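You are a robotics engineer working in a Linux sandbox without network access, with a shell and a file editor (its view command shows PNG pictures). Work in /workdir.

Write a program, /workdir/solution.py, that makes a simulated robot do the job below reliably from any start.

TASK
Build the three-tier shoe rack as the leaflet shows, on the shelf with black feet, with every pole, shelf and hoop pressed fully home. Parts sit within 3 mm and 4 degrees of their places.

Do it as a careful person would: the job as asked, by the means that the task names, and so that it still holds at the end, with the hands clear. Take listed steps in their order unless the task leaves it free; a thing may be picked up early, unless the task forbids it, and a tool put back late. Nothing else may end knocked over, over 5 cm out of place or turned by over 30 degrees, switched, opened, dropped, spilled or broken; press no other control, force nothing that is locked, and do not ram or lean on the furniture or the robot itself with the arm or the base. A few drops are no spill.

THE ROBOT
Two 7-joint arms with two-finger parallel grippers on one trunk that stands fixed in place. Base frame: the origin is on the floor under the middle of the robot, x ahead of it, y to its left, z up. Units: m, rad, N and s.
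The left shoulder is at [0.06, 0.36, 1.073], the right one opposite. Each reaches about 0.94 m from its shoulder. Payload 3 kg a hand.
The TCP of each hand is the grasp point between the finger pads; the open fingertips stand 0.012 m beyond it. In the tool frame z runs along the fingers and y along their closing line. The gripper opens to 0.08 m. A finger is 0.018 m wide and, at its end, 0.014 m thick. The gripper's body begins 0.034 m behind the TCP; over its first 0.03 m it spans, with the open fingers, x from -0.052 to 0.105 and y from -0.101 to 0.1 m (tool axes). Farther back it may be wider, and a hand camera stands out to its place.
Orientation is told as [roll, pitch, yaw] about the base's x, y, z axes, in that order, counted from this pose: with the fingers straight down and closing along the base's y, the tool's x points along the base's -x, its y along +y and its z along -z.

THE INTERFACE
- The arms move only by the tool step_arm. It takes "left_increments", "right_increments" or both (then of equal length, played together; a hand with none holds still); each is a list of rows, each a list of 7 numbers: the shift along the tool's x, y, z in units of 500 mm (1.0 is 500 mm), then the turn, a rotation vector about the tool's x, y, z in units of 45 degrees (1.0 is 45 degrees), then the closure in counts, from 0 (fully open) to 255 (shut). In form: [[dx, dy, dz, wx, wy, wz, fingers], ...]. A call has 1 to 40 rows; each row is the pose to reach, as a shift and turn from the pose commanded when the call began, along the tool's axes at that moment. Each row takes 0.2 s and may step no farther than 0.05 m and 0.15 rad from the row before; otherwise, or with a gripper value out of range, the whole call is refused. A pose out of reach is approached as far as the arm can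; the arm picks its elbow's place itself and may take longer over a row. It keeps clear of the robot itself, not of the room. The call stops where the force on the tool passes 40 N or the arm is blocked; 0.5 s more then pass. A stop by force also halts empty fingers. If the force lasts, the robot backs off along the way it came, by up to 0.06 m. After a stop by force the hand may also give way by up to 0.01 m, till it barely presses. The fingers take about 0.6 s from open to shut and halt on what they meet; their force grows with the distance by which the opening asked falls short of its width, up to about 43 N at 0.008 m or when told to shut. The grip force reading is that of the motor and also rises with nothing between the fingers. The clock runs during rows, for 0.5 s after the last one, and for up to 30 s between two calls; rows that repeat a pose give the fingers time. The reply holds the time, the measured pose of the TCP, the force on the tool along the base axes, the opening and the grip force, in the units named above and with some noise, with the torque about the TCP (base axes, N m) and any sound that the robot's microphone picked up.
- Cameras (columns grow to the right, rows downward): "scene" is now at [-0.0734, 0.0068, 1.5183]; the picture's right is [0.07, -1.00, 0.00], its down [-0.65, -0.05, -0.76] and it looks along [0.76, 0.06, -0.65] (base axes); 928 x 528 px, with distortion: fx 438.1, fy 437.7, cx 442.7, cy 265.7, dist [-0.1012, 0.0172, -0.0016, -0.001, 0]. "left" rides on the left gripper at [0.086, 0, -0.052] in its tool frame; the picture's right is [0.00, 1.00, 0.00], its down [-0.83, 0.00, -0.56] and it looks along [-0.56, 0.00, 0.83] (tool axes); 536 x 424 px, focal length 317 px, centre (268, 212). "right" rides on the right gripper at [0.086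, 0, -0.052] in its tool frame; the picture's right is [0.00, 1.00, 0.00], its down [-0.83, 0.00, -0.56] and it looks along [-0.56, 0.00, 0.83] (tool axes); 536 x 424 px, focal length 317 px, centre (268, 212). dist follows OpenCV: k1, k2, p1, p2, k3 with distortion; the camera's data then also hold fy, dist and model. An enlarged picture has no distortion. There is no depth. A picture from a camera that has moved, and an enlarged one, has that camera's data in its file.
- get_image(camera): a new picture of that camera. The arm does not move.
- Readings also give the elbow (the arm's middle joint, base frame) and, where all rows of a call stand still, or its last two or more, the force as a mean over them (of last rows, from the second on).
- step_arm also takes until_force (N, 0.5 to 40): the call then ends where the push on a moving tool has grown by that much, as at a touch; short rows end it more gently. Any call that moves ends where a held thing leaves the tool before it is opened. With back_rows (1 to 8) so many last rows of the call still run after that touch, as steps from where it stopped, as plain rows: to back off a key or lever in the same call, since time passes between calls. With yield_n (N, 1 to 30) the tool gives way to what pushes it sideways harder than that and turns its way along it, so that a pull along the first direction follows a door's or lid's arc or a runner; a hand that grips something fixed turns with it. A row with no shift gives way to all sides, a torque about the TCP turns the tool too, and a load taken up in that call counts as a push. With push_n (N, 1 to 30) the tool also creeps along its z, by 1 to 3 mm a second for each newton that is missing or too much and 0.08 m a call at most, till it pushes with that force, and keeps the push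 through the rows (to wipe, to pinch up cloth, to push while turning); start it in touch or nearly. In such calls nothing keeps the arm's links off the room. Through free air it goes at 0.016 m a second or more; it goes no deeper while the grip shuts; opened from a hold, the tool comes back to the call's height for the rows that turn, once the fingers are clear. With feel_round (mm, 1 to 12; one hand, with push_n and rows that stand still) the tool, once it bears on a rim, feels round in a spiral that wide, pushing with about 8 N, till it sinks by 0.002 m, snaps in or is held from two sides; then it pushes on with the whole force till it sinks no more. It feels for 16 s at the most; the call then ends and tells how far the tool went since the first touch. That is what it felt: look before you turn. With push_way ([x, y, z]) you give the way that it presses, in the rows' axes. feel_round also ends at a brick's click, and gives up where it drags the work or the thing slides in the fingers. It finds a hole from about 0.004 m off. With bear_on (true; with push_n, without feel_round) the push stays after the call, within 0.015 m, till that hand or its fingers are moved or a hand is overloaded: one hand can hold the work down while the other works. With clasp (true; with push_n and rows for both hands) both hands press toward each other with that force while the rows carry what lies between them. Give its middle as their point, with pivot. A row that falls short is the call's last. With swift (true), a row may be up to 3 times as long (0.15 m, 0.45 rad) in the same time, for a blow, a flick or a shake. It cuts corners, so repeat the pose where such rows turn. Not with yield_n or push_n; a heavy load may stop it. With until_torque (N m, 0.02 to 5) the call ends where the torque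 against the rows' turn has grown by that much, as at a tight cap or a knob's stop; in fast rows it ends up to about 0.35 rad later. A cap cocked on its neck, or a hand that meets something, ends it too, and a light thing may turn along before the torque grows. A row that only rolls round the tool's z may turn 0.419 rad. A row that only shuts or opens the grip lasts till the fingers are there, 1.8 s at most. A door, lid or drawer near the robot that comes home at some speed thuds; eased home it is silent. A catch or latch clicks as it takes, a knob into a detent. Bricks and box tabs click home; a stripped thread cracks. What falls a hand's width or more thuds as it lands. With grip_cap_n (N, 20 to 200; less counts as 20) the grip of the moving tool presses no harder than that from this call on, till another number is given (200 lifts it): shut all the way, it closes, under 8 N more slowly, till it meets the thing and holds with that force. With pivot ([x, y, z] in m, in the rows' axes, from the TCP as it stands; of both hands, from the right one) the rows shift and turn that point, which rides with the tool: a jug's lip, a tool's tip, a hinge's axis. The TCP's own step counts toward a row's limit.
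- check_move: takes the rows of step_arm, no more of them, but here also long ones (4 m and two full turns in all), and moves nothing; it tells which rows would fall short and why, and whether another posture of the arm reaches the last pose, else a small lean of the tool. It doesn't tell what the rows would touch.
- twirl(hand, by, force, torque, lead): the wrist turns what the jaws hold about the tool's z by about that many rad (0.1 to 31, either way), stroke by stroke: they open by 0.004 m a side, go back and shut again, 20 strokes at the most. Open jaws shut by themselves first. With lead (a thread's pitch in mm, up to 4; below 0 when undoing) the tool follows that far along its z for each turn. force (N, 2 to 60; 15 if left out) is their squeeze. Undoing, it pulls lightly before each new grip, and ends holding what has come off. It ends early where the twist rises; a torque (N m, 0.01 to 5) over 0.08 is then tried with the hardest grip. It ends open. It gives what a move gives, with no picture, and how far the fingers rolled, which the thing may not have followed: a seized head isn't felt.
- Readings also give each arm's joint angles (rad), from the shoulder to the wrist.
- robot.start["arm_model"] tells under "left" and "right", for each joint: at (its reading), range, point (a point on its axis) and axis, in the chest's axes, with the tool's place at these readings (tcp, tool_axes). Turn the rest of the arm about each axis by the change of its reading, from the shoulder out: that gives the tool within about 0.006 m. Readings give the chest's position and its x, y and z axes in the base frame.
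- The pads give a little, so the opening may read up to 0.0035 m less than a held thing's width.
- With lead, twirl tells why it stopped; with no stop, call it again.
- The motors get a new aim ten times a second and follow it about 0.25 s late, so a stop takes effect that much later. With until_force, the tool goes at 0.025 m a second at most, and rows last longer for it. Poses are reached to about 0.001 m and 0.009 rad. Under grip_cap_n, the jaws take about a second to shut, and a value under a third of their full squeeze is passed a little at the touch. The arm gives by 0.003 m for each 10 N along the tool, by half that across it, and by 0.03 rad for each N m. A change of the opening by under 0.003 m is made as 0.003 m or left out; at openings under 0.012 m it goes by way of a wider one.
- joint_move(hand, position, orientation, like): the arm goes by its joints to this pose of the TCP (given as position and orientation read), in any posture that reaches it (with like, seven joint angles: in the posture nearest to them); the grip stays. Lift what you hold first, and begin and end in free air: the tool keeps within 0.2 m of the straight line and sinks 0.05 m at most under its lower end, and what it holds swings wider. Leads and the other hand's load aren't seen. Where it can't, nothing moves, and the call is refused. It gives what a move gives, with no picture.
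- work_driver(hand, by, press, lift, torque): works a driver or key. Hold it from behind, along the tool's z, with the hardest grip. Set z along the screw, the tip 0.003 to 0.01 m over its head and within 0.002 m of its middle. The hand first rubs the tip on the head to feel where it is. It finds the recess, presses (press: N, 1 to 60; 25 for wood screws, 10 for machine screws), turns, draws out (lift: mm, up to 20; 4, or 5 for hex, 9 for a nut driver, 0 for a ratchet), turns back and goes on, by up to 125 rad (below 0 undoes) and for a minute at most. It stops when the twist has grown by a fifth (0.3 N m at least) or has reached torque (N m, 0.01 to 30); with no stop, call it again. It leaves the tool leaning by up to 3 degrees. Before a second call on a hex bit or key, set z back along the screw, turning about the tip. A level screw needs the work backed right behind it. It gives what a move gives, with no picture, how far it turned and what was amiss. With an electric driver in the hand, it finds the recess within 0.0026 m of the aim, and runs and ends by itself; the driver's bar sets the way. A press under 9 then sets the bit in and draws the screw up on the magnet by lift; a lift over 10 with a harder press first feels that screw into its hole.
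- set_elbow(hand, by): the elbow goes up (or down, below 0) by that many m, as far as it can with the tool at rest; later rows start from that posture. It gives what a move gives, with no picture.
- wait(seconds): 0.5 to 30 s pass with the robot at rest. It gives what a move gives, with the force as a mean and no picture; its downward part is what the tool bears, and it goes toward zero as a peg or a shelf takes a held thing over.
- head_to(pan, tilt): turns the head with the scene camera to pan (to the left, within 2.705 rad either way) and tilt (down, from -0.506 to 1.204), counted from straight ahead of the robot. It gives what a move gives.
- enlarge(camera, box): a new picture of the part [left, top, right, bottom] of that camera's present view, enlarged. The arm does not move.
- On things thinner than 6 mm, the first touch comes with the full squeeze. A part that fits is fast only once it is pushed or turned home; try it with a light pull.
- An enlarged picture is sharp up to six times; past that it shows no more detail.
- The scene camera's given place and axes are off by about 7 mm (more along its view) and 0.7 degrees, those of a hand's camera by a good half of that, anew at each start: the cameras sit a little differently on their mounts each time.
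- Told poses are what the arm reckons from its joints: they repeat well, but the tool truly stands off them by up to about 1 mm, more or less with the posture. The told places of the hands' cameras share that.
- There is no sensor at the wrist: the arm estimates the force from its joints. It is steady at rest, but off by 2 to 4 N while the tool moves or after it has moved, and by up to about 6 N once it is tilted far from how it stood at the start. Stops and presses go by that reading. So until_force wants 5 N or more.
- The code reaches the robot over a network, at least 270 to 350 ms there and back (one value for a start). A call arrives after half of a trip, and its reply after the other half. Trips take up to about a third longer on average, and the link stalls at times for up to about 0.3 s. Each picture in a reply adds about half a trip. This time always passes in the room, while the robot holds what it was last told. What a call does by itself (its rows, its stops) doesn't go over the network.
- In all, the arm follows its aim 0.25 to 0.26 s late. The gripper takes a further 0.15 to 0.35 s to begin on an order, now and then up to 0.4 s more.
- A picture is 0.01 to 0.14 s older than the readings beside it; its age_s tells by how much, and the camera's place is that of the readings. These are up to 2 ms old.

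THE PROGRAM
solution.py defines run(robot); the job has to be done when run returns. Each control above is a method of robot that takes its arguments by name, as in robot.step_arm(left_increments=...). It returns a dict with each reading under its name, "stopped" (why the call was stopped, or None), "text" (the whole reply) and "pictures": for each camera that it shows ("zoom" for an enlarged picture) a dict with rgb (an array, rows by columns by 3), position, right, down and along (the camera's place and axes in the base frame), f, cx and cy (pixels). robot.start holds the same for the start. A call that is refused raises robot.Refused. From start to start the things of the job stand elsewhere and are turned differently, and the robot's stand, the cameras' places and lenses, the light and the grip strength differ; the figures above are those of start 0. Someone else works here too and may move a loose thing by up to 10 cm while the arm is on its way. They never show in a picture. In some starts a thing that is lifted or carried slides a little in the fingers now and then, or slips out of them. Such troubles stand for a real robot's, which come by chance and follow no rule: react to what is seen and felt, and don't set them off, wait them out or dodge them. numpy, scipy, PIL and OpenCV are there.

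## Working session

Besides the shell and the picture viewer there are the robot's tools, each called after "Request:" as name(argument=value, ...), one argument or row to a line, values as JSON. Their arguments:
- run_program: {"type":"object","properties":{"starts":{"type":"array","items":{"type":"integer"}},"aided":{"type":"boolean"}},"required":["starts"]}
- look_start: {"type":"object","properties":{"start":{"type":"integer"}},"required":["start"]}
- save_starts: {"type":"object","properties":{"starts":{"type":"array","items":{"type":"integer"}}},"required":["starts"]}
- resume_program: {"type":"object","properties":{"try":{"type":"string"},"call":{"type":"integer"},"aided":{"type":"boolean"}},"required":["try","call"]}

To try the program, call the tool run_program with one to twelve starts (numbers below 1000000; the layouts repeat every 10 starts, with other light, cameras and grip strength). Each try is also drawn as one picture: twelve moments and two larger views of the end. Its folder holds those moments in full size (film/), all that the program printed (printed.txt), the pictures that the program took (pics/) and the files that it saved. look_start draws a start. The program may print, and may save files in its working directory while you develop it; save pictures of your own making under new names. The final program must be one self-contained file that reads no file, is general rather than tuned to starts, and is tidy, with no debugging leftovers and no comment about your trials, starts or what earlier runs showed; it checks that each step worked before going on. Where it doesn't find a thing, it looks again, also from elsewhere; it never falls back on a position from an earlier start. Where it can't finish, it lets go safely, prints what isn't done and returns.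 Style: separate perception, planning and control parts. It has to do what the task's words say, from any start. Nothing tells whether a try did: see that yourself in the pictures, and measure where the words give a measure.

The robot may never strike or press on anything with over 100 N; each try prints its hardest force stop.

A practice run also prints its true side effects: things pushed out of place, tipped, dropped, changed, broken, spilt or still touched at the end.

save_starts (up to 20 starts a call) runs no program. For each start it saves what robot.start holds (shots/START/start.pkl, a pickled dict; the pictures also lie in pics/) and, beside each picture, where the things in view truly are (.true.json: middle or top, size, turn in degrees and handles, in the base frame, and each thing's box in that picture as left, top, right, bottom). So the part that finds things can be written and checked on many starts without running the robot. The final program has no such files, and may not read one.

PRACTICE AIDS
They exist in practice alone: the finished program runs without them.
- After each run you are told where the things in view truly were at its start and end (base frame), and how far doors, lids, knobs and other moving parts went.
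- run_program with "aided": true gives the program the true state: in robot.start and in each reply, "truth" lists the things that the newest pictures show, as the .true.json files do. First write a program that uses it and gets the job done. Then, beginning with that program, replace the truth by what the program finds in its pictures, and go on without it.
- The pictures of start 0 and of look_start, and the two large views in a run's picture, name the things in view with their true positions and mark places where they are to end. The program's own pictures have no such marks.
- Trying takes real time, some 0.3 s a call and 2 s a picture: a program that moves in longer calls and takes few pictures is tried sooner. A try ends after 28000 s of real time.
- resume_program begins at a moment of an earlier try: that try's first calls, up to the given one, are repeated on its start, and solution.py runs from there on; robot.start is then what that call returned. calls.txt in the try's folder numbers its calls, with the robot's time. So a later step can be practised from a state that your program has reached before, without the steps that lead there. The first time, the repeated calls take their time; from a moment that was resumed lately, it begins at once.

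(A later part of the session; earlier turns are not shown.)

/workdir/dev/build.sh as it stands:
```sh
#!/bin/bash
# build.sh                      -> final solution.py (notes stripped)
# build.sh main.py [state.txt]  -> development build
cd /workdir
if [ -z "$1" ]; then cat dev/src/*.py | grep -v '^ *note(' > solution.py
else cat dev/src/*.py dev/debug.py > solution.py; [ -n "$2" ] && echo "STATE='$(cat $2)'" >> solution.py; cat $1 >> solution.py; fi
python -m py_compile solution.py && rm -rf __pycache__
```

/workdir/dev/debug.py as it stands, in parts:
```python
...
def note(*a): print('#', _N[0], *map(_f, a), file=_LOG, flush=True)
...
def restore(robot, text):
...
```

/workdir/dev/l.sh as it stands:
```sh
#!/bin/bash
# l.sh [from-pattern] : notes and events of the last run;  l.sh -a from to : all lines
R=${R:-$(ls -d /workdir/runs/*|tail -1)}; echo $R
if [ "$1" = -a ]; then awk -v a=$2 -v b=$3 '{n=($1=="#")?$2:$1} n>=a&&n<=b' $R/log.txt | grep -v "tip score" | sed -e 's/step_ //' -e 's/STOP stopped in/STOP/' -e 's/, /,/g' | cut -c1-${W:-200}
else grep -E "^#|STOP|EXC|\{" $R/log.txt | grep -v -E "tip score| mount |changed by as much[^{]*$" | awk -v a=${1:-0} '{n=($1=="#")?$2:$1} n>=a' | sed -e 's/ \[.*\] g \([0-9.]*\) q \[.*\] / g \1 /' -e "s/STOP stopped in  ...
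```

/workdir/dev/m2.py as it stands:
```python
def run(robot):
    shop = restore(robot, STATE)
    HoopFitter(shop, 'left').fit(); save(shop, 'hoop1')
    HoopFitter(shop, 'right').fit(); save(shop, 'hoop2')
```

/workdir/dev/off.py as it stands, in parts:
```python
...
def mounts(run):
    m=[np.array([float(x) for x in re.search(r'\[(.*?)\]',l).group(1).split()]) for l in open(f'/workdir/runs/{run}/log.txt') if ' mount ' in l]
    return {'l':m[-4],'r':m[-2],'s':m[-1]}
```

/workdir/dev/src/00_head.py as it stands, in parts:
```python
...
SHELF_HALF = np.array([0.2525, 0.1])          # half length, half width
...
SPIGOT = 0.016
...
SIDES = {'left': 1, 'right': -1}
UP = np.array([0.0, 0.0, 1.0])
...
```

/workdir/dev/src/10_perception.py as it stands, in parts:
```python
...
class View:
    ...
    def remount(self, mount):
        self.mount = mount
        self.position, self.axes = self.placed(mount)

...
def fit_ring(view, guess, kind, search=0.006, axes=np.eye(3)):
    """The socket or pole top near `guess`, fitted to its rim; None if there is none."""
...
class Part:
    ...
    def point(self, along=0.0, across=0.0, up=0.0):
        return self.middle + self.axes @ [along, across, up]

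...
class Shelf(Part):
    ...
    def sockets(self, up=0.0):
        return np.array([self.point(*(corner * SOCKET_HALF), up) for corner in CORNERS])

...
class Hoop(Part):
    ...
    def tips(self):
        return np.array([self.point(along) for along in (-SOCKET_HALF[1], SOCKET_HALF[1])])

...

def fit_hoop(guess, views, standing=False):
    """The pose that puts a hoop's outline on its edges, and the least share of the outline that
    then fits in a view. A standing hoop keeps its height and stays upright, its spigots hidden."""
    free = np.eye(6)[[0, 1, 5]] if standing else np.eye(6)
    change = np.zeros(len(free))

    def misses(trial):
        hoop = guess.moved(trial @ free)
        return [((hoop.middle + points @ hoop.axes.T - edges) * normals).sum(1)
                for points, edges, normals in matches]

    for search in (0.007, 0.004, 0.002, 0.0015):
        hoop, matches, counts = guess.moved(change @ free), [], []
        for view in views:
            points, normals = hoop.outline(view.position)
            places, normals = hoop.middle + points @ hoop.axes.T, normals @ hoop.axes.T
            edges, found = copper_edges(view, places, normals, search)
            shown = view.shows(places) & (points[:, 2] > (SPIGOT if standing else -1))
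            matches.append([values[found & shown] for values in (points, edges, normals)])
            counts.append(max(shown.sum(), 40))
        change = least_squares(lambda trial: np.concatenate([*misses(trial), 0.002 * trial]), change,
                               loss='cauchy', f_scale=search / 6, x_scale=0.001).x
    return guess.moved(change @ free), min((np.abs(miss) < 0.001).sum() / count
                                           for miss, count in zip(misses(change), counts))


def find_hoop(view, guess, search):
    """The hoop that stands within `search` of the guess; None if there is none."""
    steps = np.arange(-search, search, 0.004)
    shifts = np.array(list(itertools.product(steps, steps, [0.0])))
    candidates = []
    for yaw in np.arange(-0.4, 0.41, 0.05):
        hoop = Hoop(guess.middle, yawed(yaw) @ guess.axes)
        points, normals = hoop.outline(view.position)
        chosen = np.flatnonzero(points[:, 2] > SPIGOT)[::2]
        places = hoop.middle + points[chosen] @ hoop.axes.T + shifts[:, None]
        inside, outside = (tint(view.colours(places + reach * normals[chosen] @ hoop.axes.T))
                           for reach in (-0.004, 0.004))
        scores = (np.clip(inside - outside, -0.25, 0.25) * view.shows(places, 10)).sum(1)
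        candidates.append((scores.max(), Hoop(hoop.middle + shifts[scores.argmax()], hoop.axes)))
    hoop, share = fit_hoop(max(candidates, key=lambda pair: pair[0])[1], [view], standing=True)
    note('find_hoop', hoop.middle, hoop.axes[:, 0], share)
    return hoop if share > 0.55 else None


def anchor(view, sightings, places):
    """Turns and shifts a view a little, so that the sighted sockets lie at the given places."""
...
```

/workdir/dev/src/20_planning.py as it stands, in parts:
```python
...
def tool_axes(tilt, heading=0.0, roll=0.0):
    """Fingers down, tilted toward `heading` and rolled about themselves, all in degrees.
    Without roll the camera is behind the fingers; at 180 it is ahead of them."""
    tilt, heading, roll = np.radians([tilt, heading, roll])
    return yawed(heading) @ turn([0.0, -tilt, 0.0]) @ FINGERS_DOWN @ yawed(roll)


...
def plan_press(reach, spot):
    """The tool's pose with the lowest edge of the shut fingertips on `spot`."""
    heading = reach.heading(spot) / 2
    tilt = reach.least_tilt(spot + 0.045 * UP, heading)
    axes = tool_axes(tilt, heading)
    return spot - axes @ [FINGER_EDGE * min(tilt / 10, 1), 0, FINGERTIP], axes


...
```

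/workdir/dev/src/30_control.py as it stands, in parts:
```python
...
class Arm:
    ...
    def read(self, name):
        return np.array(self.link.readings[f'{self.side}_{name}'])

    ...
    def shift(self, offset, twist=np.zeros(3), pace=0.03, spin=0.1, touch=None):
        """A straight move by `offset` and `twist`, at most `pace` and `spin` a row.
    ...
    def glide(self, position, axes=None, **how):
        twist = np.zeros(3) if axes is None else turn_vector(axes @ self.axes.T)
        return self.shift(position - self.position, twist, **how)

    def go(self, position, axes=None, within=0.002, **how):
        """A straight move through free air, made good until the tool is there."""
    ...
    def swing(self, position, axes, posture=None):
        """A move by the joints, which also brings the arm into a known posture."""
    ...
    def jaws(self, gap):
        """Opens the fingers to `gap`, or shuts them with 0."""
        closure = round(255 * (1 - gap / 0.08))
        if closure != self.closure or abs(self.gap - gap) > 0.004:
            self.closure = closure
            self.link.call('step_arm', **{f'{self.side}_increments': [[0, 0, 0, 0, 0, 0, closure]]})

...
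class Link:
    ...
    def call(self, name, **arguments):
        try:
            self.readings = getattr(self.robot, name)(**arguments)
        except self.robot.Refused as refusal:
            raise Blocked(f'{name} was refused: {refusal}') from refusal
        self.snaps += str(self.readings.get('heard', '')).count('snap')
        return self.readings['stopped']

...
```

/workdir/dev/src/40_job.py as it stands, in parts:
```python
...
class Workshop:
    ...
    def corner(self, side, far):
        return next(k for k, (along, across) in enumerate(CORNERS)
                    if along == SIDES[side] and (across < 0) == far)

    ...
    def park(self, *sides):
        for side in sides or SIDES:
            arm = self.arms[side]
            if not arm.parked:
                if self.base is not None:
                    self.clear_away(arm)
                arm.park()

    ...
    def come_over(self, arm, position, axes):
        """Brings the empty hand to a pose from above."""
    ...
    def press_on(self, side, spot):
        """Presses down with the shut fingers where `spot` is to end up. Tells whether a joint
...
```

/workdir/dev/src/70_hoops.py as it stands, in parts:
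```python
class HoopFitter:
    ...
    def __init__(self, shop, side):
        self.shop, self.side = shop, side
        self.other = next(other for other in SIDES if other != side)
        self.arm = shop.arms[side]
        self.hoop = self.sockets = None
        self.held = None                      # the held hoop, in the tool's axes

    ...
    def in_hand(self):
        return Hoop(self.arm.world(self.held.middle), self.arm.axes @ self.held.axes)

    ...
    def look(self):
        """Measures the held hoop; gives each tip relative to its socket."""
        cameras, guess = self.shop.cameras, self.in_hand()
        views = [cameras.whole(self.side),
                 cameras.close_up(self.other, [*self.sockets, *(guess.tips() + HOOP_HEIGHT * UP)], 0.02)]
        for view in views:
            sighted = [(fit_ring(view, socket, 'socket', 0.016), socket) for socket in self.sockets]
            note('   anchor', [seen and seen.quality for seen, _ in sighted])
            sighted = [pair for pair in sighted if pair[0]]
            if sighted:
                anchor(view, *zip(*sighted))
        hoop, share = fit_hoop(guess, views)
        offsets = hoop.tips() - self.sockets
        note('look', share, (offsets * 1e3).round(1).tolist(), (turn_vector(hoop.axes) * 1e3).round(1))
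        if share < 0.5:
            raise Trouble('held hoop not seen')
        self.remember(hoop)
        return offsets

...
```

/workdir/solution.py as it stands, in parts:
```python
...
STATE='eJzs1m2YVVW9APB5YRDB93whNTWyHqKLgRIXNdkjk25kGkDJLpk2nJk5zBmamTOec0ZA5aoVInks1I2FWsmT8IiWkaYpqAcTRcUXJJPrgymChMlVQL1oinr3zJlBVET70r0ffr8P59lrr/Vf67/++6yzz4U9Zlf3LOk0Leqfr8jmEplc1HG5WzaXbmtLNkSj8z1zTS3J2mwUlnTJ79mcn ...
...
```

View /tmp/m.png

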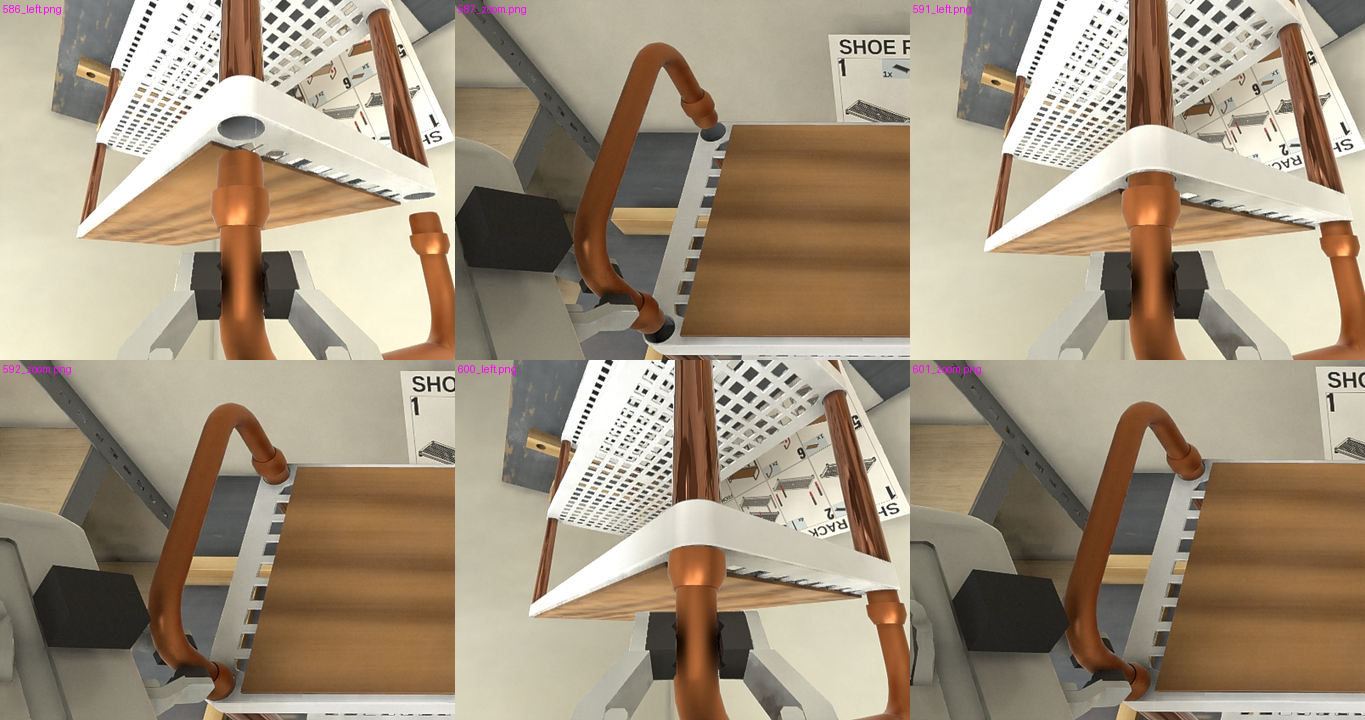

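```bash
cd /workdir; python - <<'E'
p='dev/src/10_perception.py'; s=open(p).read()
s=s.replace('''def fit_hoop(guess, views, standing=False):
    """The pose that puts a hoop's outline on its edges, and the least share of the outline that
    then fits in a view. A standing hoop keeps its height and stays upright, its spigots hidden."""
    free = np.eye(6)[[0, 1, 5]] if standing else np.eye(6)
''','''def fit_hoop(guess, views, floor, freedoms=range(6)):
    """The pose that puts a hoop's outline on its edges, and the least share of the outline that
    then fits in a view. What lies under the height `floor` is hidden in the holes."""
    free = np.eye(6)[list(freedoms)]
''')
s=s.replace("(points[:, 2] > (SPIGOT if standing else -1))","(places[:, 2] > floor + 0.002)")
s=s.replace("[view], standing=True)","[view],\n                           guess.middle[2] + SPIGOT, freedoms=(0, 1, 5))")
open(p,'w').write(s)
p='dev/src/70_hoops.py'; s=open(p).read()
a=s.index('        for view in views:'); b=s.index('        offsets = hoop.tips()')
s=s[:a]+'''        for camera, view in zip((self.side, self.other), views):
            view.remount(self.mounts.get(camera, view.mount))
            sighted = [(fit_ring(view, socket, 'socket', 0.016), socket) for socket in self.sockets]
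            note('   anchor', [seen and seen.quality for seen, _ in sighted])
            sighted = [pair for pair in sighted if pair[0]]
            if sighted and guess.middle[2] > floor + 0.008:
                anchor(view, *zip(*sighted))
                self.mounts[camera] = view.mount
        hoop, share = fit_hoop(guess, views, floor)
'''+s[b:]
s=s.replace("cameras, guess = self.shop.cameras, self.in_hand()","cameras, guess, floor = self.shop.cameras, self.in_hand(), self.sockets[0, 2]")
s=s.replace("""        self.held = None   ""","""        self.mounts = {}                      # of the cameras, as anchored on these sockets
        self.held = None   """)
s=s.replace("        if share < 0.5:\n","        if share < 0.3:\n")
open(p,'w').write(s)
E
dev/build.sh dev/m2.py runs/027_start4/state_shelf2.txt
```

```text
(no output)
```

Request:
resume_program(
  try="027_start4",
  call=503,
  aided=true,
)

```text
start 4: the program ran to its end; ended at 1064 s after 132 calls; force stops 1, the hardest at 41 N; side effects: none; picture: runs/032_start4/film.png
truly, at the start (base frame, m): footed shelf middle [0.765, -0.035, 0.76], turned -90.0 degrees; grid shelf middle [0.85, 0.422, 0.787], turned 0.0 degrees; wood-topped shelf middle [0.85, -0.492, 0.788], turned 0.0 degrees; copper pole middle [0.63, 0.27, 0.834], turned -90.0 degrees; copper pole middle [0.685, 0.27, 0.834], turned -90.0 degrees; copper pole middle [0.74, 0.27, 0.834], turned -90.0 degrees; copper pole middle [0.795, 0.27, 0.834], turned -90.0 degrees; copper pole middle [0.63, -0.34, 0.834], turned -90.0 degrees; copper pole middle [0.685, -0.34, 0.834], turned -90.0 degrees; copper pole middle [0.74, -0.34, 0.834], turned -90.0 degrees; copper pole middle [0.795, -0.34, 0.834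], turned -90.0 degrees; copper hoop middle [0.955, 0.27, 0.802], turned -90.0 degrees; copper hoop middle [0.955, -0.34, 0.802], turned -90.0 degrees; drying block middle [0.835, -0.34, 0.754], turned -90.0 degrees; drying rest middle [0.85, -0.492, 0.762], turned -90.0 degrees; drying block middle [0.835, 0.27, 0.754], turned -90.0 degrees
truly, at the end (base frame, m): footed shelf middle [0.763, -0.034, 0.759], turned -90.0 degrees; grid shelf middle [0.762, -0.034, 0.952], turned -90.0 degrees; wood-topped shelf middle [0.761, -0.034, 1.145], turned 90.0 degrees; copper pole middle [0.849, 0.207, 1.048], turned -95.0 degrees; copper pole middle [0.673, 0.207, 1.048], turned -7.0 degrees; copper pole middle [0.673, 0.206, 0.857], turned -97.0 degrees; copper pole middle [0.849, 0.207, 0.857], turned -119.0 degrees; copper pole middle [0.85, -0.274, 1.048], turned -87.0 degrees; copper pole middle [0.674, -0.275, 1.048], turned -176.0 degrees; copper pole middle [0.675, -0.275, 0.857], turned -87.0 degrees; copper pole middle [0.851, -0.274, 0.857], turned -63.0 degrees; copper hoop middle [0.761, 0.207, 1.196], turned -90.0 degrees; copper hoop middle [0.762, -0.274, 1.196], turned -90.0 degrees
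```

```bash
cd /workdir; W=200 dev/l.sh 524
```

```text
/workdir/runs/032_start4
# 526    anchor (1.0000 0.8917)
# 526    anchor (0.7250 0.8000)
# 526 look 0.8171 ((-0.1000 -0.2000 14.2000) (-0.1000 0.1000 14.1000)) [-1.6  0.6  3.4]
# 530    anchor (0.6417 0.5500)
# 530    anchor (0.5417 0.6583)
# 530 look 0.8211 ((1.2000 -0.0000 -10.5000) (1.1000 -0.1000 -5.0000)) [ -9.9 -31.4   0.8]
# 537 press (False 1.1986) [[ 0.0014  0.0002 -0.0163]
# 539    anchor (None 0.5000)
# 539    anchor (0.4583 0.6333)
# 539 look 0.8583 ((2.9000 -0.3000 -16.2000) (2.6000 -1.1000 -5.9000)) [-20.  -58.5  -3.3]
552 step_ l 931.6 g 0.0  {'heard': 'snap'}
# 553 press_on True -0.0023
# 566 press_on False -0.0024
# 569 SAVED hoop1 real 172
# 572 deck [ 0.7601 -0.0321  1.1633] [-0.0114  0.9999  0.    ] 2 0.0002
# 576 find_hoop [ 0.959  -0.3346  0.7513] [ 0.9995 -0.0326  0.    ] 0.6429
# 576 hoop grip [ 0.8698 -0.3334  0.8043] [ 0.3442  0.4589 -0.8192] 0.0225
# 578 find_hoop [ 0.9662 -0.3318  0.7513] [ 0.9987 -0.0502  0.    ] 0.6607
# 589    anchor (1.0000 0.8583)
# 589    anchor (1.0000 0.8500)
# 589 look 0.7683 ((-8.5000 -12.3000 32.6000) (-8.8000 -3.1000 32.7000)) [-28.5  -1.3  63.5]
# 592    anchor (1.0000 0.8333)
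# 592    anchor (0.7250 0.8000)
# 592 look 0.7439 ((-0.1000 -0.2000 13.9000) (-0.1000 -0.1000 13.8000)) [-3.1  0.6 11.8]
# 596    anchor (0.5417 0.4583)
# 596    anchor (0.4583 0.7417)
# 596 look 0.6750 ((1.6000 -0.3000 -11.4000) (1.5000 -0.4000 -5.6000)) [ -1.5 -32.9  10.9]
603 step_ r 1012.8 g 0.0125 STOP stopped in row 1 (right hand): the force on the tool passed its limit at 41 N (the readings are from after the 
# 603 press (False 1.2014) [[ 0.0028 -0.0006 -0.0174]
# 605    anchor (0.4583 None)
# 605    anchor (None 0.5750)
# 605 look 0.6991 ((2.3000 -1.6000 -17.0000) (2.2000 -1.4000 -11.3000)) [-11.9 -32.7  12.5]
618 step_ r 1037.5 g 0.0  {'heard': 'snap'}
# 619 press_on True -0.0017
# 632 press_on False -0.0024
# 635 SAVED hoop2 real 362
```

```bash
cd /workdir
W=150 dev/l.sh -a 545 553; cat > dev/m2.py <<'E'
def run(robot):
    shop = restore(robot, STATE)
    deck = shop.deck()
    for side, along in (('left', 0.0), ('left', 0.235), ('right', -0.235), ('right', 0.0)):
        shop.park(*(other for other in SIDES if other != side))
        shop.press_on(side, deck.point(along))
    for side in SIDES:
        arm = shop.arms[side]
        position, axes = plan_press(arm.reach, deck.point(0.2 * SIDES[side]))
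        shop.come_over(arm, position + 0.02 * UP, axes)
        arm.glide(position - 0.005 * UP, pace=0.002, touch=7)
    for k in range(5):
        for side in SIDES:
            shop.arms[side].shift(-0.004 * UP, pace=0.004, touch=30)
    for side in SIDES:
        shop.arms[side].shift(0.04 * UP)
    shop.park()
E
dev/build.sh dev/m2.py runs/027_start4/state_shelf1.txt
```

```text
/workdir/runs/032_start4
545 joint l 920.6 [0.8167,0.2078,1.2985] [-0.004,-0.524,-0.096] F [-1.6,-0.6,1.8] M [-0.12,0.07,0.01] g 0.0 q [0.19,0.48,0.04,1.0,-0.08,1.14,0.13]  
546 l 921.6 [0.8167,0.2095,1.2917] [0.007,-0.525,-0.103] F [-1.2,-0.5,1.3] M [-0.01,0.1,0.04] g 0.0 q [0.19,0.46,0.03,1.04,-0.09,1.12,0.13]  
547 l 922.7 [0.8167,0.2085,1.2826] [-0.003,-0.525,-0.098] F [-0.6,0.0,2.0] M [-0.17,0.15,-0.17] g 0.0 q [0.18,0.45,0.04,1.09,-0.08,1.08,0.13]  
548 l 925.9 [0.8164,0.2088,1.2675] [-0.003,-0.532,-0.096] F [-1.3,-0.9,2.7] M [0.03,0.16,-0.22] g 0.0 q [0.18,0.42,0.04,1.17,-0.08,1.02,0.14] STOP row
549 l 927.3 [0.817,0.2088,1.2651] [-0.005,-0.527,-0.096] F [0.7,-1.1,7.1] M [-0.01,0.13,-0.08] g 0.0 q [0.18,0.43,0.04,1.16,-0.08,1.03,0.14]  
550 l 928.7 [0.8159,0.2093,1.2635] [-0.005,-0.531,-0.096] F [0.7,-1.0,10.5] M [0.05,0.15,-0.03] g 0.0 q [0.18,0.42,0.04,1.18,-0.08,1.01,0.14]  
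551 l 930.2 [0.8158,0.2084,1.2624] [0.002,-0.538,-0.1] F [0.7,-0.7,16.7] M [0.12,0.32,-0.02] g 0.0 q [0.18,0.42,0.03,1.2,-0.09,1.0,0.14]  
552 l 931.6 [0.8162,0.2086,1.2587] [-0.005,-0.54,-0.096] F [1.3,-0.9,19.5] M [0.1,0.29,0.01] g 0.0 q [0.18,0.41,0.04,1.21,-0.08,0.98,0.14]  {'heard': 
553 l 933.1 [0.8169,0.2085,1.2592] [-0.003,-0.524,-0.098] F [-1.6,-1.2,5.5] M [0.12,0.28,-0.04] g 0.0 q [0.18,0.43,0.04,1.18,-0.08,1.01,0.14]  
# 553 press_on True -0.0023
```

Request:
resume_program(
  try="027_start4",
  call=266,
  aided=true,
)

```text
start 4: the program crashed; ended at 532 s after 56 calls; force stops 0; side effects: none; picture: runs/033_start4/film.png
truly, at the start (base frame, m): footed shelf middle [0.765, -0.035, 0.76], turned -90.0 degrees; grid shelf middle [0.85, 0.422, 0.787], turned 0.0 degrees; wood-topped shelf middle [0.85, -0.492, 0.788], turned 0.0 degrees; copper pole middle [0.63, 0.27, 0.834], turned -90.0 degrees; copper pole middle [0.685, 0.27, 0.834], turned -90.0 degrees; copper pole middle [0.74, 0.27, 0.834], turned -90.0 degrees; copper pole middle [0.795, 0.27, 0.834], turned -90.0 degrees; copper pole middle [0.63, -0.34, 0.834], turned -90.0 degrees; copper pole middle [0.685, -0.34, 0.834], turned -90.0 degrees; copper pole middle [0.74, -0.34, 0.834], turned -90.0 degrees; copper pole middle [0.795, -0.34, 0.834], turned -90.0 degrees; copper hoop middle [0.955, 0.27, 0.802], turned -90.0 degrees; copper hoop middle [0.955, -0.34, 0.802], turned -90.0 degrees; drying block middle [0.835, -0.34, 0.754], turned -90.0 degrees; drying rest middle [0.85, -0.492, 0.762], turned -90.0 degrees; drying block middle [0.835, 0.27, 0.754], turned -90.0 degrees
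truly, at the end (base frame, m): footed shelf middle [0.763, -0.034, 0.76], turned -90.0 degrees; grid shelf middle [0.764, -0.034, 0.952], turned -90.0 degrees; wood-topped shelf middle [0.85, -0.492, 0.788], turned 0.0 degrees; copper pole middle [0.63, 0.27, 0.834], turned -90.0 degrees; copper pole middle [0.685, 0.27, 0.834], turned -90.0 degrees; copper pole middle [0.674, 0.206, 0.857], turned -96.0 degrees; copper pole middle [0.85, 0.207, 0.857], turned -119.0 degrees; copper pole middle [0.63, -0.34, 0.834], turned -90.0 degrees; copper pole middle [0.685, -0.34, 0.834], turned -90.0 degrees; copper pole middle [0.677, -0.275, 0.857], turned -87.0 degrees; copper pole middle [0.853, -0.274, 0.857], turned -63.0 degrees; copper hoop middle [0.955, 0.27, 0.802], turned -90.0 degrees; shoe rack leaflet middle [1.089, -0.035, 0.873], turned -90.0 degrees; drying block middle [0.835, 0.27, 0.754], turned -90.0 degrees; drying block middle [0.835, -0.34, 0.754], turned -90.0 degrees
Traceback (most recent call last):
  File "solution.py", line 877, in call
    self.readings = getattr(self.robot, name)(**arguments)
                    ~~~~~~~~~~~~~~~~~~~~~~~~~^^^^^^^^^^^^^
Refused: it found no way there; nothing moved

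The above exception was the direct cause of the following exception:

Traceback (most recent call last):
  File "solution.py", line 1602, in run
    shop.come_over(arm, position + 0.02 * UP, axes)
    ~~~~~~~~~~~~~~^^^^^^^^^^^^^^^^^^^^^^^^^^^^^^^^^
  File "solution.py", line 1012, in come_over
    arm.swing(above, axes)
    ~~~~~~~~~^^^^^^^^^^^^^
  File "solution.py", line 833, in swing
    if self.link.call('joint_move', hand=self.side, position=position.tolist(),
       ~~~~~~~~~~~~~~^^^^^^^^^^^^^^^^^^^^^^^^^^^^^^^^^^^^^^^^^^^^^^^^^^^^^^^^^^
  File "solution.py", line 1548, in _logged
    try: s = _call(self, name, **k)
             ~~~~~^^^^^^^^^^^^^^^^^
  File "solution.py", line 879, in call
    raise Blocked(f'{name} was refused: {refusal}') from refusal
<run_path>.Blocked: joint_move was refused: it found no way there; nothing moved
```

```bash
cd /workdir; W=200 dev/l.sh 266; W=110 dev/l.sh -a 330 345
```

```text
/workdir/runs/033_start4
# 278 press_on False -0.0007
# 291 press_on False -0.0006
# 306 press_on False -0.0006
# 320 press_on False -0.0006
322 joint_move EXC joint_move was refused: it found no way there; nothing moved {'hand': 'left','position': [0.7637240393719084,0.1652591396338099,1.0313428002645428],'orientation': [0.0,0.0,-0.135100
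/workdir/runs/033_start4
```

```bash
cd /workdir; cat > dev/m2.py <<'E'
def pull_test(shop):
    deck = shop.deck(); base = shop.base
    shop.park()
    r, l = shop.arms['right'], shop.arms['left']
    axes = tool_axes(60, 20, 180)
    spot = base.point(0.13, 0.075) + 0.014 * UP
    r.jaws(0)
    r.swing(spot + [-0.12, -0.04, 0.06], axes, (0.4, 0.6, 0.2, 2.2, 0, -0.2, -3.0))
    r.go(spot + 0.015 * UP, axes)
    r.glide(spot - 0.02 * UP, pace=0.002, touch=7)
    for k in range(4): r.shift(-0.003 * UP, touch=25)
    axes = tool_axes(90, -90, -90)
    grip = deck.point(SHELF_HALF[0] - 0.03, 0, -0.005)
    l.jaws(0.046)
    l.swing(grip + [0, 0.08, 0.1], axes, (-0.5, 1.1, 0.7, 1.3, 1.0, 1.4, -0.6))
    l.go(grip + [0, 0.06, 0], axes, within=0.001)
    l.glide(grip, pace=0.005, touch=8)
    l.jaws(0)
    for k in range(12): l.shift(0.002 * UP, touch=30); note(r.read('force'), r.position)
    l.jaws(0.046)
    shop.link.call('wait', seconds=0.5)

def run(robot):
    shop = restore(robot, STATE)
    shop.park('right')
    shop.press_on('left', shop.deck().middle)
    pull_test(shop)
E
dev/build.sh dev/m2.py runs/027_start4/state_laid1.txt
```

```text
(no output)
```

Request:
resume_program(
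  try="027_start4",
  call=193,
  aided=true,
)

```text
start 4: the program crashed; ended at 356 s after 21 calls; force stops 1, the hardest at 40 N; side effects: sr middle is still touched; picture: runs/034_start4/film.png
truly, at the start (base frame, m): footed shelf middle [0.765, -0.035, 0.76], turned -90.0 degrees; grid shelf middle [0.85, 0.422, 0.787], turned 0.0 degrees; wood-topped shelf middle [0.85, -0.492, 0.788], turned 0.0 degrees; copper pole middle [0.63, 0.27, 0.834], turned -90.0 degrees; copper pole middle [0.685, 0.27, 0.834], turned -90.0 degrees; copper pole middle [0.74, 0.27, 0.834], turned -90.0 degrees; copper pole middle [0.795, 0.27, 0.834], turned -90.0 degrees; copper pole middle [0.63, -0.34, 0.834], turned -90.0 degrees; copper pole middle [0.685, -0.34, 0.834], turned -90.0 degrees; copper pole middle [0.74, -0.34, 0.834], turned -90.0 degrees; copper pole middle [0.795, -0.34, 0.834], turned -90.0 degrees; copper hoop middle [0.955, 0.27, 0.802], turned -90.0 degrees; copper hoop middle [0.955, -0.34, 0.802], turned -90.0 degrees; drying block middle [0.835, -0.34, 0.754], turned -90.0 degrees; drying rest middle [0.85, -0.492, 0.762], turned -90.0 degrees; drying block middle [0.835, 0.27, 0.754], turned -90.0 degrees
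truly, at the end (base frame, m): footed shelf middle [0.763, -0.033, 0.759], turned -90.0 degrees; grid shelf middle [0.765, -0.022, 0.953], turned -90.0 degrees; wood-topped shelf middle [0.85, -0.492, 0.788], turned 0.0 degrees; copper pole middle [0.63, 0.27, 0.834], turned -90.0 degrees; copper pole middle [0.685, 0.27, 0.834], turned -90.0 degrees; copper pole middle [0.676, 0.213, 0.857], turned -97.0 degrees; copper pole middle [0.852, 0.213, 0.857], turned -120.0 degrees; copper pole middle [0.63, -0.34, 0.834], turned -90.0 degrees; copper pole middle [0.685, -0.34, 0.834], turned -90.0 degrees; copper pole middle [0.677, -0.268, 0.857], turned -87.0 degrees; copper pole middle [0.853, -0.268, 0.857], turned -63.0 degrees; copper hoop middle [0.955, 0.27, 0.802], turned -90.0 degrees; copper hoop middle [0.955, -0.34, 0.802], turned -90.0 degrees; drying block middle [0.835, -0.34, 0.754], turned -90.0 degrees
Traceback (most recent call last):
  File "solution.py", line 1619, in run
    pull_test(shop)
    ~~~~~~~~~^^^^^^
  File "solution.py", line 1600, in pull_test
    r.swing(spot + [-0.12, -0.04, 0.06], axes, (0.4, 0.6, 0.2, 2.2, 0, -0.2, -3.0))
    ~~~~~~~^^^^^^^^^^^^^^^^^^^^^^^^^^^^^^^^^^^^^^^^^^^^^^^^^^^^^^^^^^^^^^^^^^^^^^^^
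  File "solution.py", line 835, in swing
    raise Blocked(f'the {self.side} arm was stopped')
<run_path>.Blocked: the right arm was stopped
```

```bash
cd /workdir; W=300 dev/l.sh -a 194 260 | sed -e 's/ q \[[^]]*\]//' -e 's/STOP row [0-9]* ([a-z ]*): the force on the tool changed by as much[^{]*/touch/' | cut -c1-150
```

```text
/workdir/runs/034_start4
194 joint r 318.9 [0.3798,-0.4702,1.2497] [0.002,-0.265,0.0] F [2.0,0.5,-2.0] M [-0.01,0.26,-0.1] g 0.0356  
195 l 320.5 [0.3799,0.4701,1.25] [0.002,-0.262,-0.002] F [0.3,-0.5,2.3] M [0.04,0.19,0.0] g 0.0  
196 joint l 325.1 [0.7697,-0.0352,1.0318] [0.0,-0.207,-0.255] F [0.7,0.4,1.3] M [-0.04,0.23,-0.09] g 0.0  
197 l 326.2 [0.7693,-0.0366,1.0147] [0.0,-0.207,-0.255] F [0.2,-0.5,1.2] M [-0.16,0.27,0.09] g 0.0  
198 l 327.3 [0.7697,-0.0362,1.0067] [0.003,-0.215,-0.255] F [-0.7,-0.4,1.2] M [0.06,0.1,0.05] g 0.0  
199 l 330.7 [0.7699,-0.0358,0.9889] [0.002,-0.215,-0.255] F [-0.3,0.3,2.2] M [-0.03,0.25,-0.04] g 0.0 touch
200 l 332.2 [0.77,-0.0359,0.9889] [0.002,-0.218,-0.255] F [-1.4,1.1,8.2] M [-0.04,0.28,-0.04] g 0.0  
201 l 333.6 [0.7703,-0.036,0.9888] [-0.002,-0.218,-0.253] F [-2.6,1.9,14.5] M [0.07,0.39,-0.06] g 0.0  
202 l 335.1 [0.7704,-0.0361,0.9887] [0.0,-0.223,-0.255] F [0.0,0.0,20.4] M [0.01,0.42,-0.03] g 0.0  
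203 l 336.5 [0.7704,-0.0361,0.9884] [-0.002,-0.222,-0.255] F [1.4,0.3,27.2] M [0.06,0.39,-0.04] g 0.0  
204 l 337.7 [0.7699,-0.0363,0.9874] [0.003,-0.218,-0.255] F [1.3,0.3,28.7] M [-0.05,0.48,0.02] g 0.0  
205 l 339.0 [0.7699,-0.0362,0.9858] [0.0,-0.208,-0.255] F [2.4,-1.6,29.1] M [-0.01,0.57,0.0] g 0.0  
206 l 340.2 [0.7699,-0.0359,0.984] [0.0,-0.214,-0.255] F [-1.0,-0.5,30.9] M [-0.02,0.64,0.05] g 0.0  
207 l 341.3 [0.7698,-0.0359,0.9839] [0.003,-0.216,-0.255] F [1.3,-0.2,32.6] M [-0.18,0.67,0.04] g 0.0  
208 l 342.4 [0.7699,-0.0359,0.9839] [0.002,-0.215,-0.255] F [-0.5,-1.6,33.7] M [-0.12,0.72,0.08] g 0.0  
209 l 344.2 [0.77,-0.0359,0.984] [0.002,-0.213,-0.255] F [0.8,0.5,3.7] M [-0.14,0.39,0.05] g 0.0  
# 209 press_on False -0.0008
210 l 346.0 [0.7705,-0.0368,1.0032] [0.004,-0.213,-0.255] F [-0.9,0.8,1.2] M [-0.04,0.18,-0.1] g 0.0  
211 l 347.1 [0.7657,-0.0363,1.031] [0.004,-0.213,-0.255] F [0.0,0.5,0.8] M [-0.11,0.1,-0.16] g 0.0  
212 joint l 350.8 [0.3798,0.47,1.2503] [-0.004,-0.262,-0.002] F [0.9,0.4,2.2] M [-0.21,0.4,-0.06] g 0.0  
213 r 352.4 [0.3801,-0.4701,1.2497] [0.0,-0.265,0.002] F [0.9,0.5,-1.0] M [0.05,0.16,0.01] g 0.0  
214 joint r 355.8 [0.6353,-0.1379,0.9416] [-0.415,0.866,1.984] F [-0.3,-2.3,1.6] M [0.38,-0.13,0.2] g 0.0 STOP stopped (right hand): the force on the 
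```

```bash
cd /workdir; cat > dev/m2.py <<'E'
def hold_base(shop):
    base = shop.base
    shop.park()
    r = shop.arms['right']
    axes = tool_axes(60, 20, 180)
    spot = base.point(0.09, 0.08) + 0.014 * UP
    r.jaws(0)
    r.swing(np.array([0.40, -0.3, 1.1]), tool_axes(40, 0, 180))
    r.go(np.array([0.52, -0.05, 0.9]), axes, within=0.005)
    r.go(spot + 0.015 * UP, axes)
    r.glide(spot - 0.02 * UP, pace=0.002, touch=7)
    for k in range(4): r.shift(-0.0035 * UP, touch=25)

def run(robot):
    shop = restore(robot, STATE)
    r, l = shop.arms['right'], shop.arms['left']
    deck = shop.deck()
    hold_base(shop)
    if shop.tiers == 2:
        axes = tool_axes(90, -90, -90)
        grip = deck.point(SHELF_HALF[0] - 0.03, 0, -0.005)
        l.jaws(0.046)
        l.swing(grip + [0, 0.10, 0.12], axes, (-0.5, 1.1, 0.7, 1.3, 1.0, 1.4, -0.6))
        l.go(grip + [0, 0.06, 0], axes, within=0.001)
    else:
        axes = tool_axes(0, 0, 0); grip = shop.poles[shop.corner('left', False)] - 0.018 * UP
        l.jaws(0.036)
        shop.come_over(l, grip + 0.04 * UP, axes)
    l.glide(grip, pace=0.005, touch=8)
    l.jaws(0)
    z = l.position[2]
    for way, stop in ((1, 0.003), (-1, 0.001), (1, 0.004), (-1, -0.01)):
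        for k in range(14):
            l.shift(0.002 * way * UP); note('t', way, round((l.position[2] - z) * 1e3, 1), l.read('force')[2], r.read('force')[2], r.position[2], shop.link.readings.get('heard', ''))
            if (l.position[2] - z - stop) * way > 0 or abs(l.read('force')[2]) > 33: break
    l.jaws(0.046)
E
dev/build.sh dev/m2.py runs/027_start4/state_shelf1.txt
```

```text
(no output)
```

Request:
resume_program(
  try="027_start4",
  call=266,
  aided=true,
)

```text
start 4: the program ran to its end; ended at 513 s after 48 calls; force stops 0; side effects: sr base is still touched; picture: runs/035_start4/film.png
truly, at the start (base frame, m): footed shelf middle [0.765, -0.035, 0.76], turned -90.0 degrees; grid shelf middle [0.85, 0.422, 0.787], turned 0.0 degrees; wood-topped shelf middle [0.85, -0.492, 0.788], turned 0.0 degrees; copper pole middle [0.63, 0.27, 0.834], turned -90.0 degrees; copper pole middle [0.685, 0.27, 0.834], turned -90.0 degrees; copper pole middle [0.74, 0.27, 0.834], turned -90.0 degrees; copper pole middle [0.795, 0.27, 0.834], turned -90.0 degrees; copper pole middle [0.63, -0.34, 0.834], turned -90.0 degrees; copper pole middle [0.685, -0.34, 0.834], turned -90.0 degrees; copper pole middle [0.74, -0.34, 0.834], turned -90.0 degrees; copper pole middle [0.795, -0.34, 0.834], turned -90.0 degrees; copper hoop middle [0.955, 0.27, 0.802], turned -90.0 degrees; copper hoop middle [0.955, -0.34, 0.802], turned -90.0 degrees; drying block middle [0.835, -0.34, 0.754], turned -90.0 degrees; drying rest middle [0.85, -0.492, 0.762], turned -90.0 degrees; drying block middle [0.835, 0.27, 0.754], turned -90.0 degrees
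truly, at the end (base frame, m): footed shelf middle [0.764, -0.035, 0.759], turned -90.0 degrees; grid shelf middle [0.764, -0.035, 0.952], turned -90.0 degrees; wood-topped shelf middle [0.85, -0.492, 0.788], turned 0.0 degrees; copper pole middle [0.63, 0.27, 0.834], turned -90.0 degrees; copper pole middle [0.685, 0.27, 0.834], turned -90.0 degrees; copper pole middle [0.675, 0.206, 0.857], turned -97.0 degrees; copper pole middle [0.851, 0.206, 0.857], turned -120.0 degrees; copper hoop middle [0.955, 0.27, 0.802], turned -90.0 degrees; drying block middle [0.835, 0.27, 0.754], turned -90.0 degrees; drying rest middle [0.85, 0.422, 0.762], turned -90.0 degrees; shoe rack leaflet middle [1.089, -0.035, 0.873], turned -90.0 degrees
```

```bash
cd /workdir; dev/l.sh 266 | cut -d' ' -f4- | tr '\n' ';'; dev/build.sh dev/m2.py runs/018_start4/state_poles1.txt
```

```text
/workdir/runs/035_start4;1 0.1000 -2.3000 22.7000 0.7921 ;1 0.5000 -9.2000 22.7000 0.7922 ;1 2.5000 -14.1000 23.3000 0.7924 ;1 4.7000 -14.8000 23.8000 0.7925 ;-1 5.5000 -6.3000 23.4000 0.7925 ;-1 4.8000 -0.8000 22.7000 0.7923 ;-1 4.7000 7.0000 22.5000 0.7922 ;-1 4.6000 10.8000 22.3000 0.7922 ;-1 4.4000 14.5000 22.3000 0.7922 ;-1 4.1000 16.2000 22.1000 0.7922 ;-1 3.2000 19.1000 22.0000 0.7921 ;-1 1.4000 19.8000 22.0000 0.7921 ;-1 0.6000 23.2000 21.9000 0.7921 ;1 0.6000 19.1000 21.9000 0.7921 ;1 0.6000 14.7000 22.2000 0.7921 ;1 0.6000 10.8000 22.3000 0.7921 ;1 0.6000 6.6000 22.3000 0.7921 ;1 0.6000 4.3000 22.4000 0.7921 ;1 0.6000 -0.5000 22.6000 0.7921 ;1 0.8000 -8.9000 22.8000 0.7922 ;1 2.5000 -14.7000 23.3000 0.7924 ;1 4.6000 -14.1000 23.1000 0.7924 ;-1 5.1000 -7.1000 22.9000 0.7924 ;-1 4.8000 1.5000 22.4000 0.7922 ;-1 4.7000 7.9000 22.3000 0.7922 ;-1 4.6000 12.6000 22.6000 0.7922 ;-1 4.4000 13.5000 22.1000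 0.7922 ;-1 3.8000 16.9000 22.1000 0.7922 ;-1 2.3000 18.2000 22.0000 0.7922 ;-1 0.6000 19.7000 21.9000 0.7922 ;-1 0.5000 24.6000 21.8000 0.7922 ;-1 0.4000 26.3000 21.7000 0.7922 ;-1 0.4000 30.7000 21.6000 0.7922 ;-1 0.3000 35.0000 21.5000 0.7922 ;
```

Request:
resume_program(
  try="018_start4",
  call=132,
  aided=true,
)

```text
start 4: the program ran to its end; ended at 265 s after 40 calls; force stops 0; side effects: sr base is still touched; picture: runs/036_start4/film.png
truly, at the start (base frame, m): footed shelf middle [0.765, -0.035, 0.76], turned -90.0 degrees; grid shelf middle [0.85, 0.422, 0.787], turned 0.0 degrees; wood-topped shelf middle [0.85, -0.492, 0.788], turned 0.0 degrees; copper pole middle [0.63, 0.27, 0.834], turned -90.0 degrees; copper pole middle [0.685, 0.27, 0.834], turned -90.0 degrees; copper pole middle [0.74, 0.27, 0.834], turned -90.0 degrees; copper pole middle [0.795, 0.27, 0.834], turned -90.0 degrees; copper pole middle [0.63, -0.34, 0.834], turned -90.0 degrees; copper pole middle [0.685, -0.34, 0.834], turned -90.0 degrees; copper pole middle [0.74, -0.34, 0.834], turned -90.0 degrees; copper pole middle [0.795, -0.34, 0.834], turned -90.0 degrees; copper hoop middle [0.955, 0.27, 0.802], turned -90.0 degrees; copper hoop middle [0.955, -0.34, 0.802], turned -90.0 degrees; drying block middle [0.835, -0.34, 0.754], turned -90.0 degrees; drying rest middle [0.85, -0.492, 0.762], turned -90.0 degrees; drying block middle [0.835, 0.27, 0.754], turned -90.0 degrees
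truly, at the end (base frame, m): footed shelf middle [0.763, -0.034, 0.759], turned -90.0 degrees; grid shelf middle [0.85, 0.422, 0.787], turned 0.0 degrees; wood-topped shelf middle [0.85, -0.492, 0.788], turned 0.0 degrees; copper pole middle [0.63, 0.27, 0.834], turned -90.0 degrees; copper pole middle [0.685, 0.27, 0.834], turned -90.0 degrees; copper pole middle [0.675, 0.206, 0.857], turned -97.0 degrees; copper pole middle [0.85, 0.207, 0.857], turned -119.0 degrees; copper hoop middle [0.955, 0.27, 0.802], turned -90.0 degrees; copper hoop middle [0.955, -0.34, 0.802], turned -90.0 degrees; drying block middle [0.835, 0.27, 0.754], turned -90.0 degrees; drying rest middle [0.85, 0.422, 0.762], turned -90.0 degrees; shoe rack leaflet middle [1.089, -0.035, 0.873], turned -90.0 degrees; drying block middle [0.835, -0.34, 0.754], turned -90.0 degrees
```

```bash
cd /workdir; dev/l.sh 132 | cut -d' ' -f4- | tr '\n' ';'
```

```text
/workdir/runs/036_start4;1 0.0000 -1.8000 23.0000 0.7924 ;1 0.0000 -7.9000 23.1000 0.7924 ;1 0.1000 -13.4000 23.2000 0.7924 ;1 0.7000 -18.4000 24.1000 0.7928 ;1 2.5000 -20.0000 25.4000 0.7939 ;1 3.8000 -21.5000 27.9000 0.7949 ;-1 2.7000 -19.7000 24.8000 0.7941 ;-1 1.3000 -18.3000 23.4000 0.7930 ;-1 0.2000 -15.9000 22.1000 0.7922 ;1 0.5000 -17.8000 22.4000 0.7923 ;1 2.7000 -19.9000 25.0000 0.7938 ;1 4.0000 -21.6000 26.2000 0.7944 ;-1 2.9000 -20.0000 24.9000 0.7937 ;-1 1.5000 -19.0000 24.3000 0.7929 ;-1 0.6000 -16.6000 22.5000 0.7921 ;-1 0.6000 -8.9000 22.3000 0.7921 ;-1 0.6000 -2.5000 22.1000 0.7921 ;-1 0.6000 3.4000 22.0000 0.7921 ;-1 0.6000 6.8000 22.0000 0.7921 ;-1 0.6000 10.2000 21.8000 0.7921 ;-1 0.6000 11.9000 21.8000 0.7921 ;-1 0.5000 16.2000 21.0000 0.7923 ;-1 0.5000 18.6000 21.6000 0.7923 ;-1 0.4000 21.7000 21.4000 0.7923 ;-1 0.4000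 25.1000 21.4000 0.7923 ;-1 0.3000 28.2000 21.4000 0.7923 ;
```

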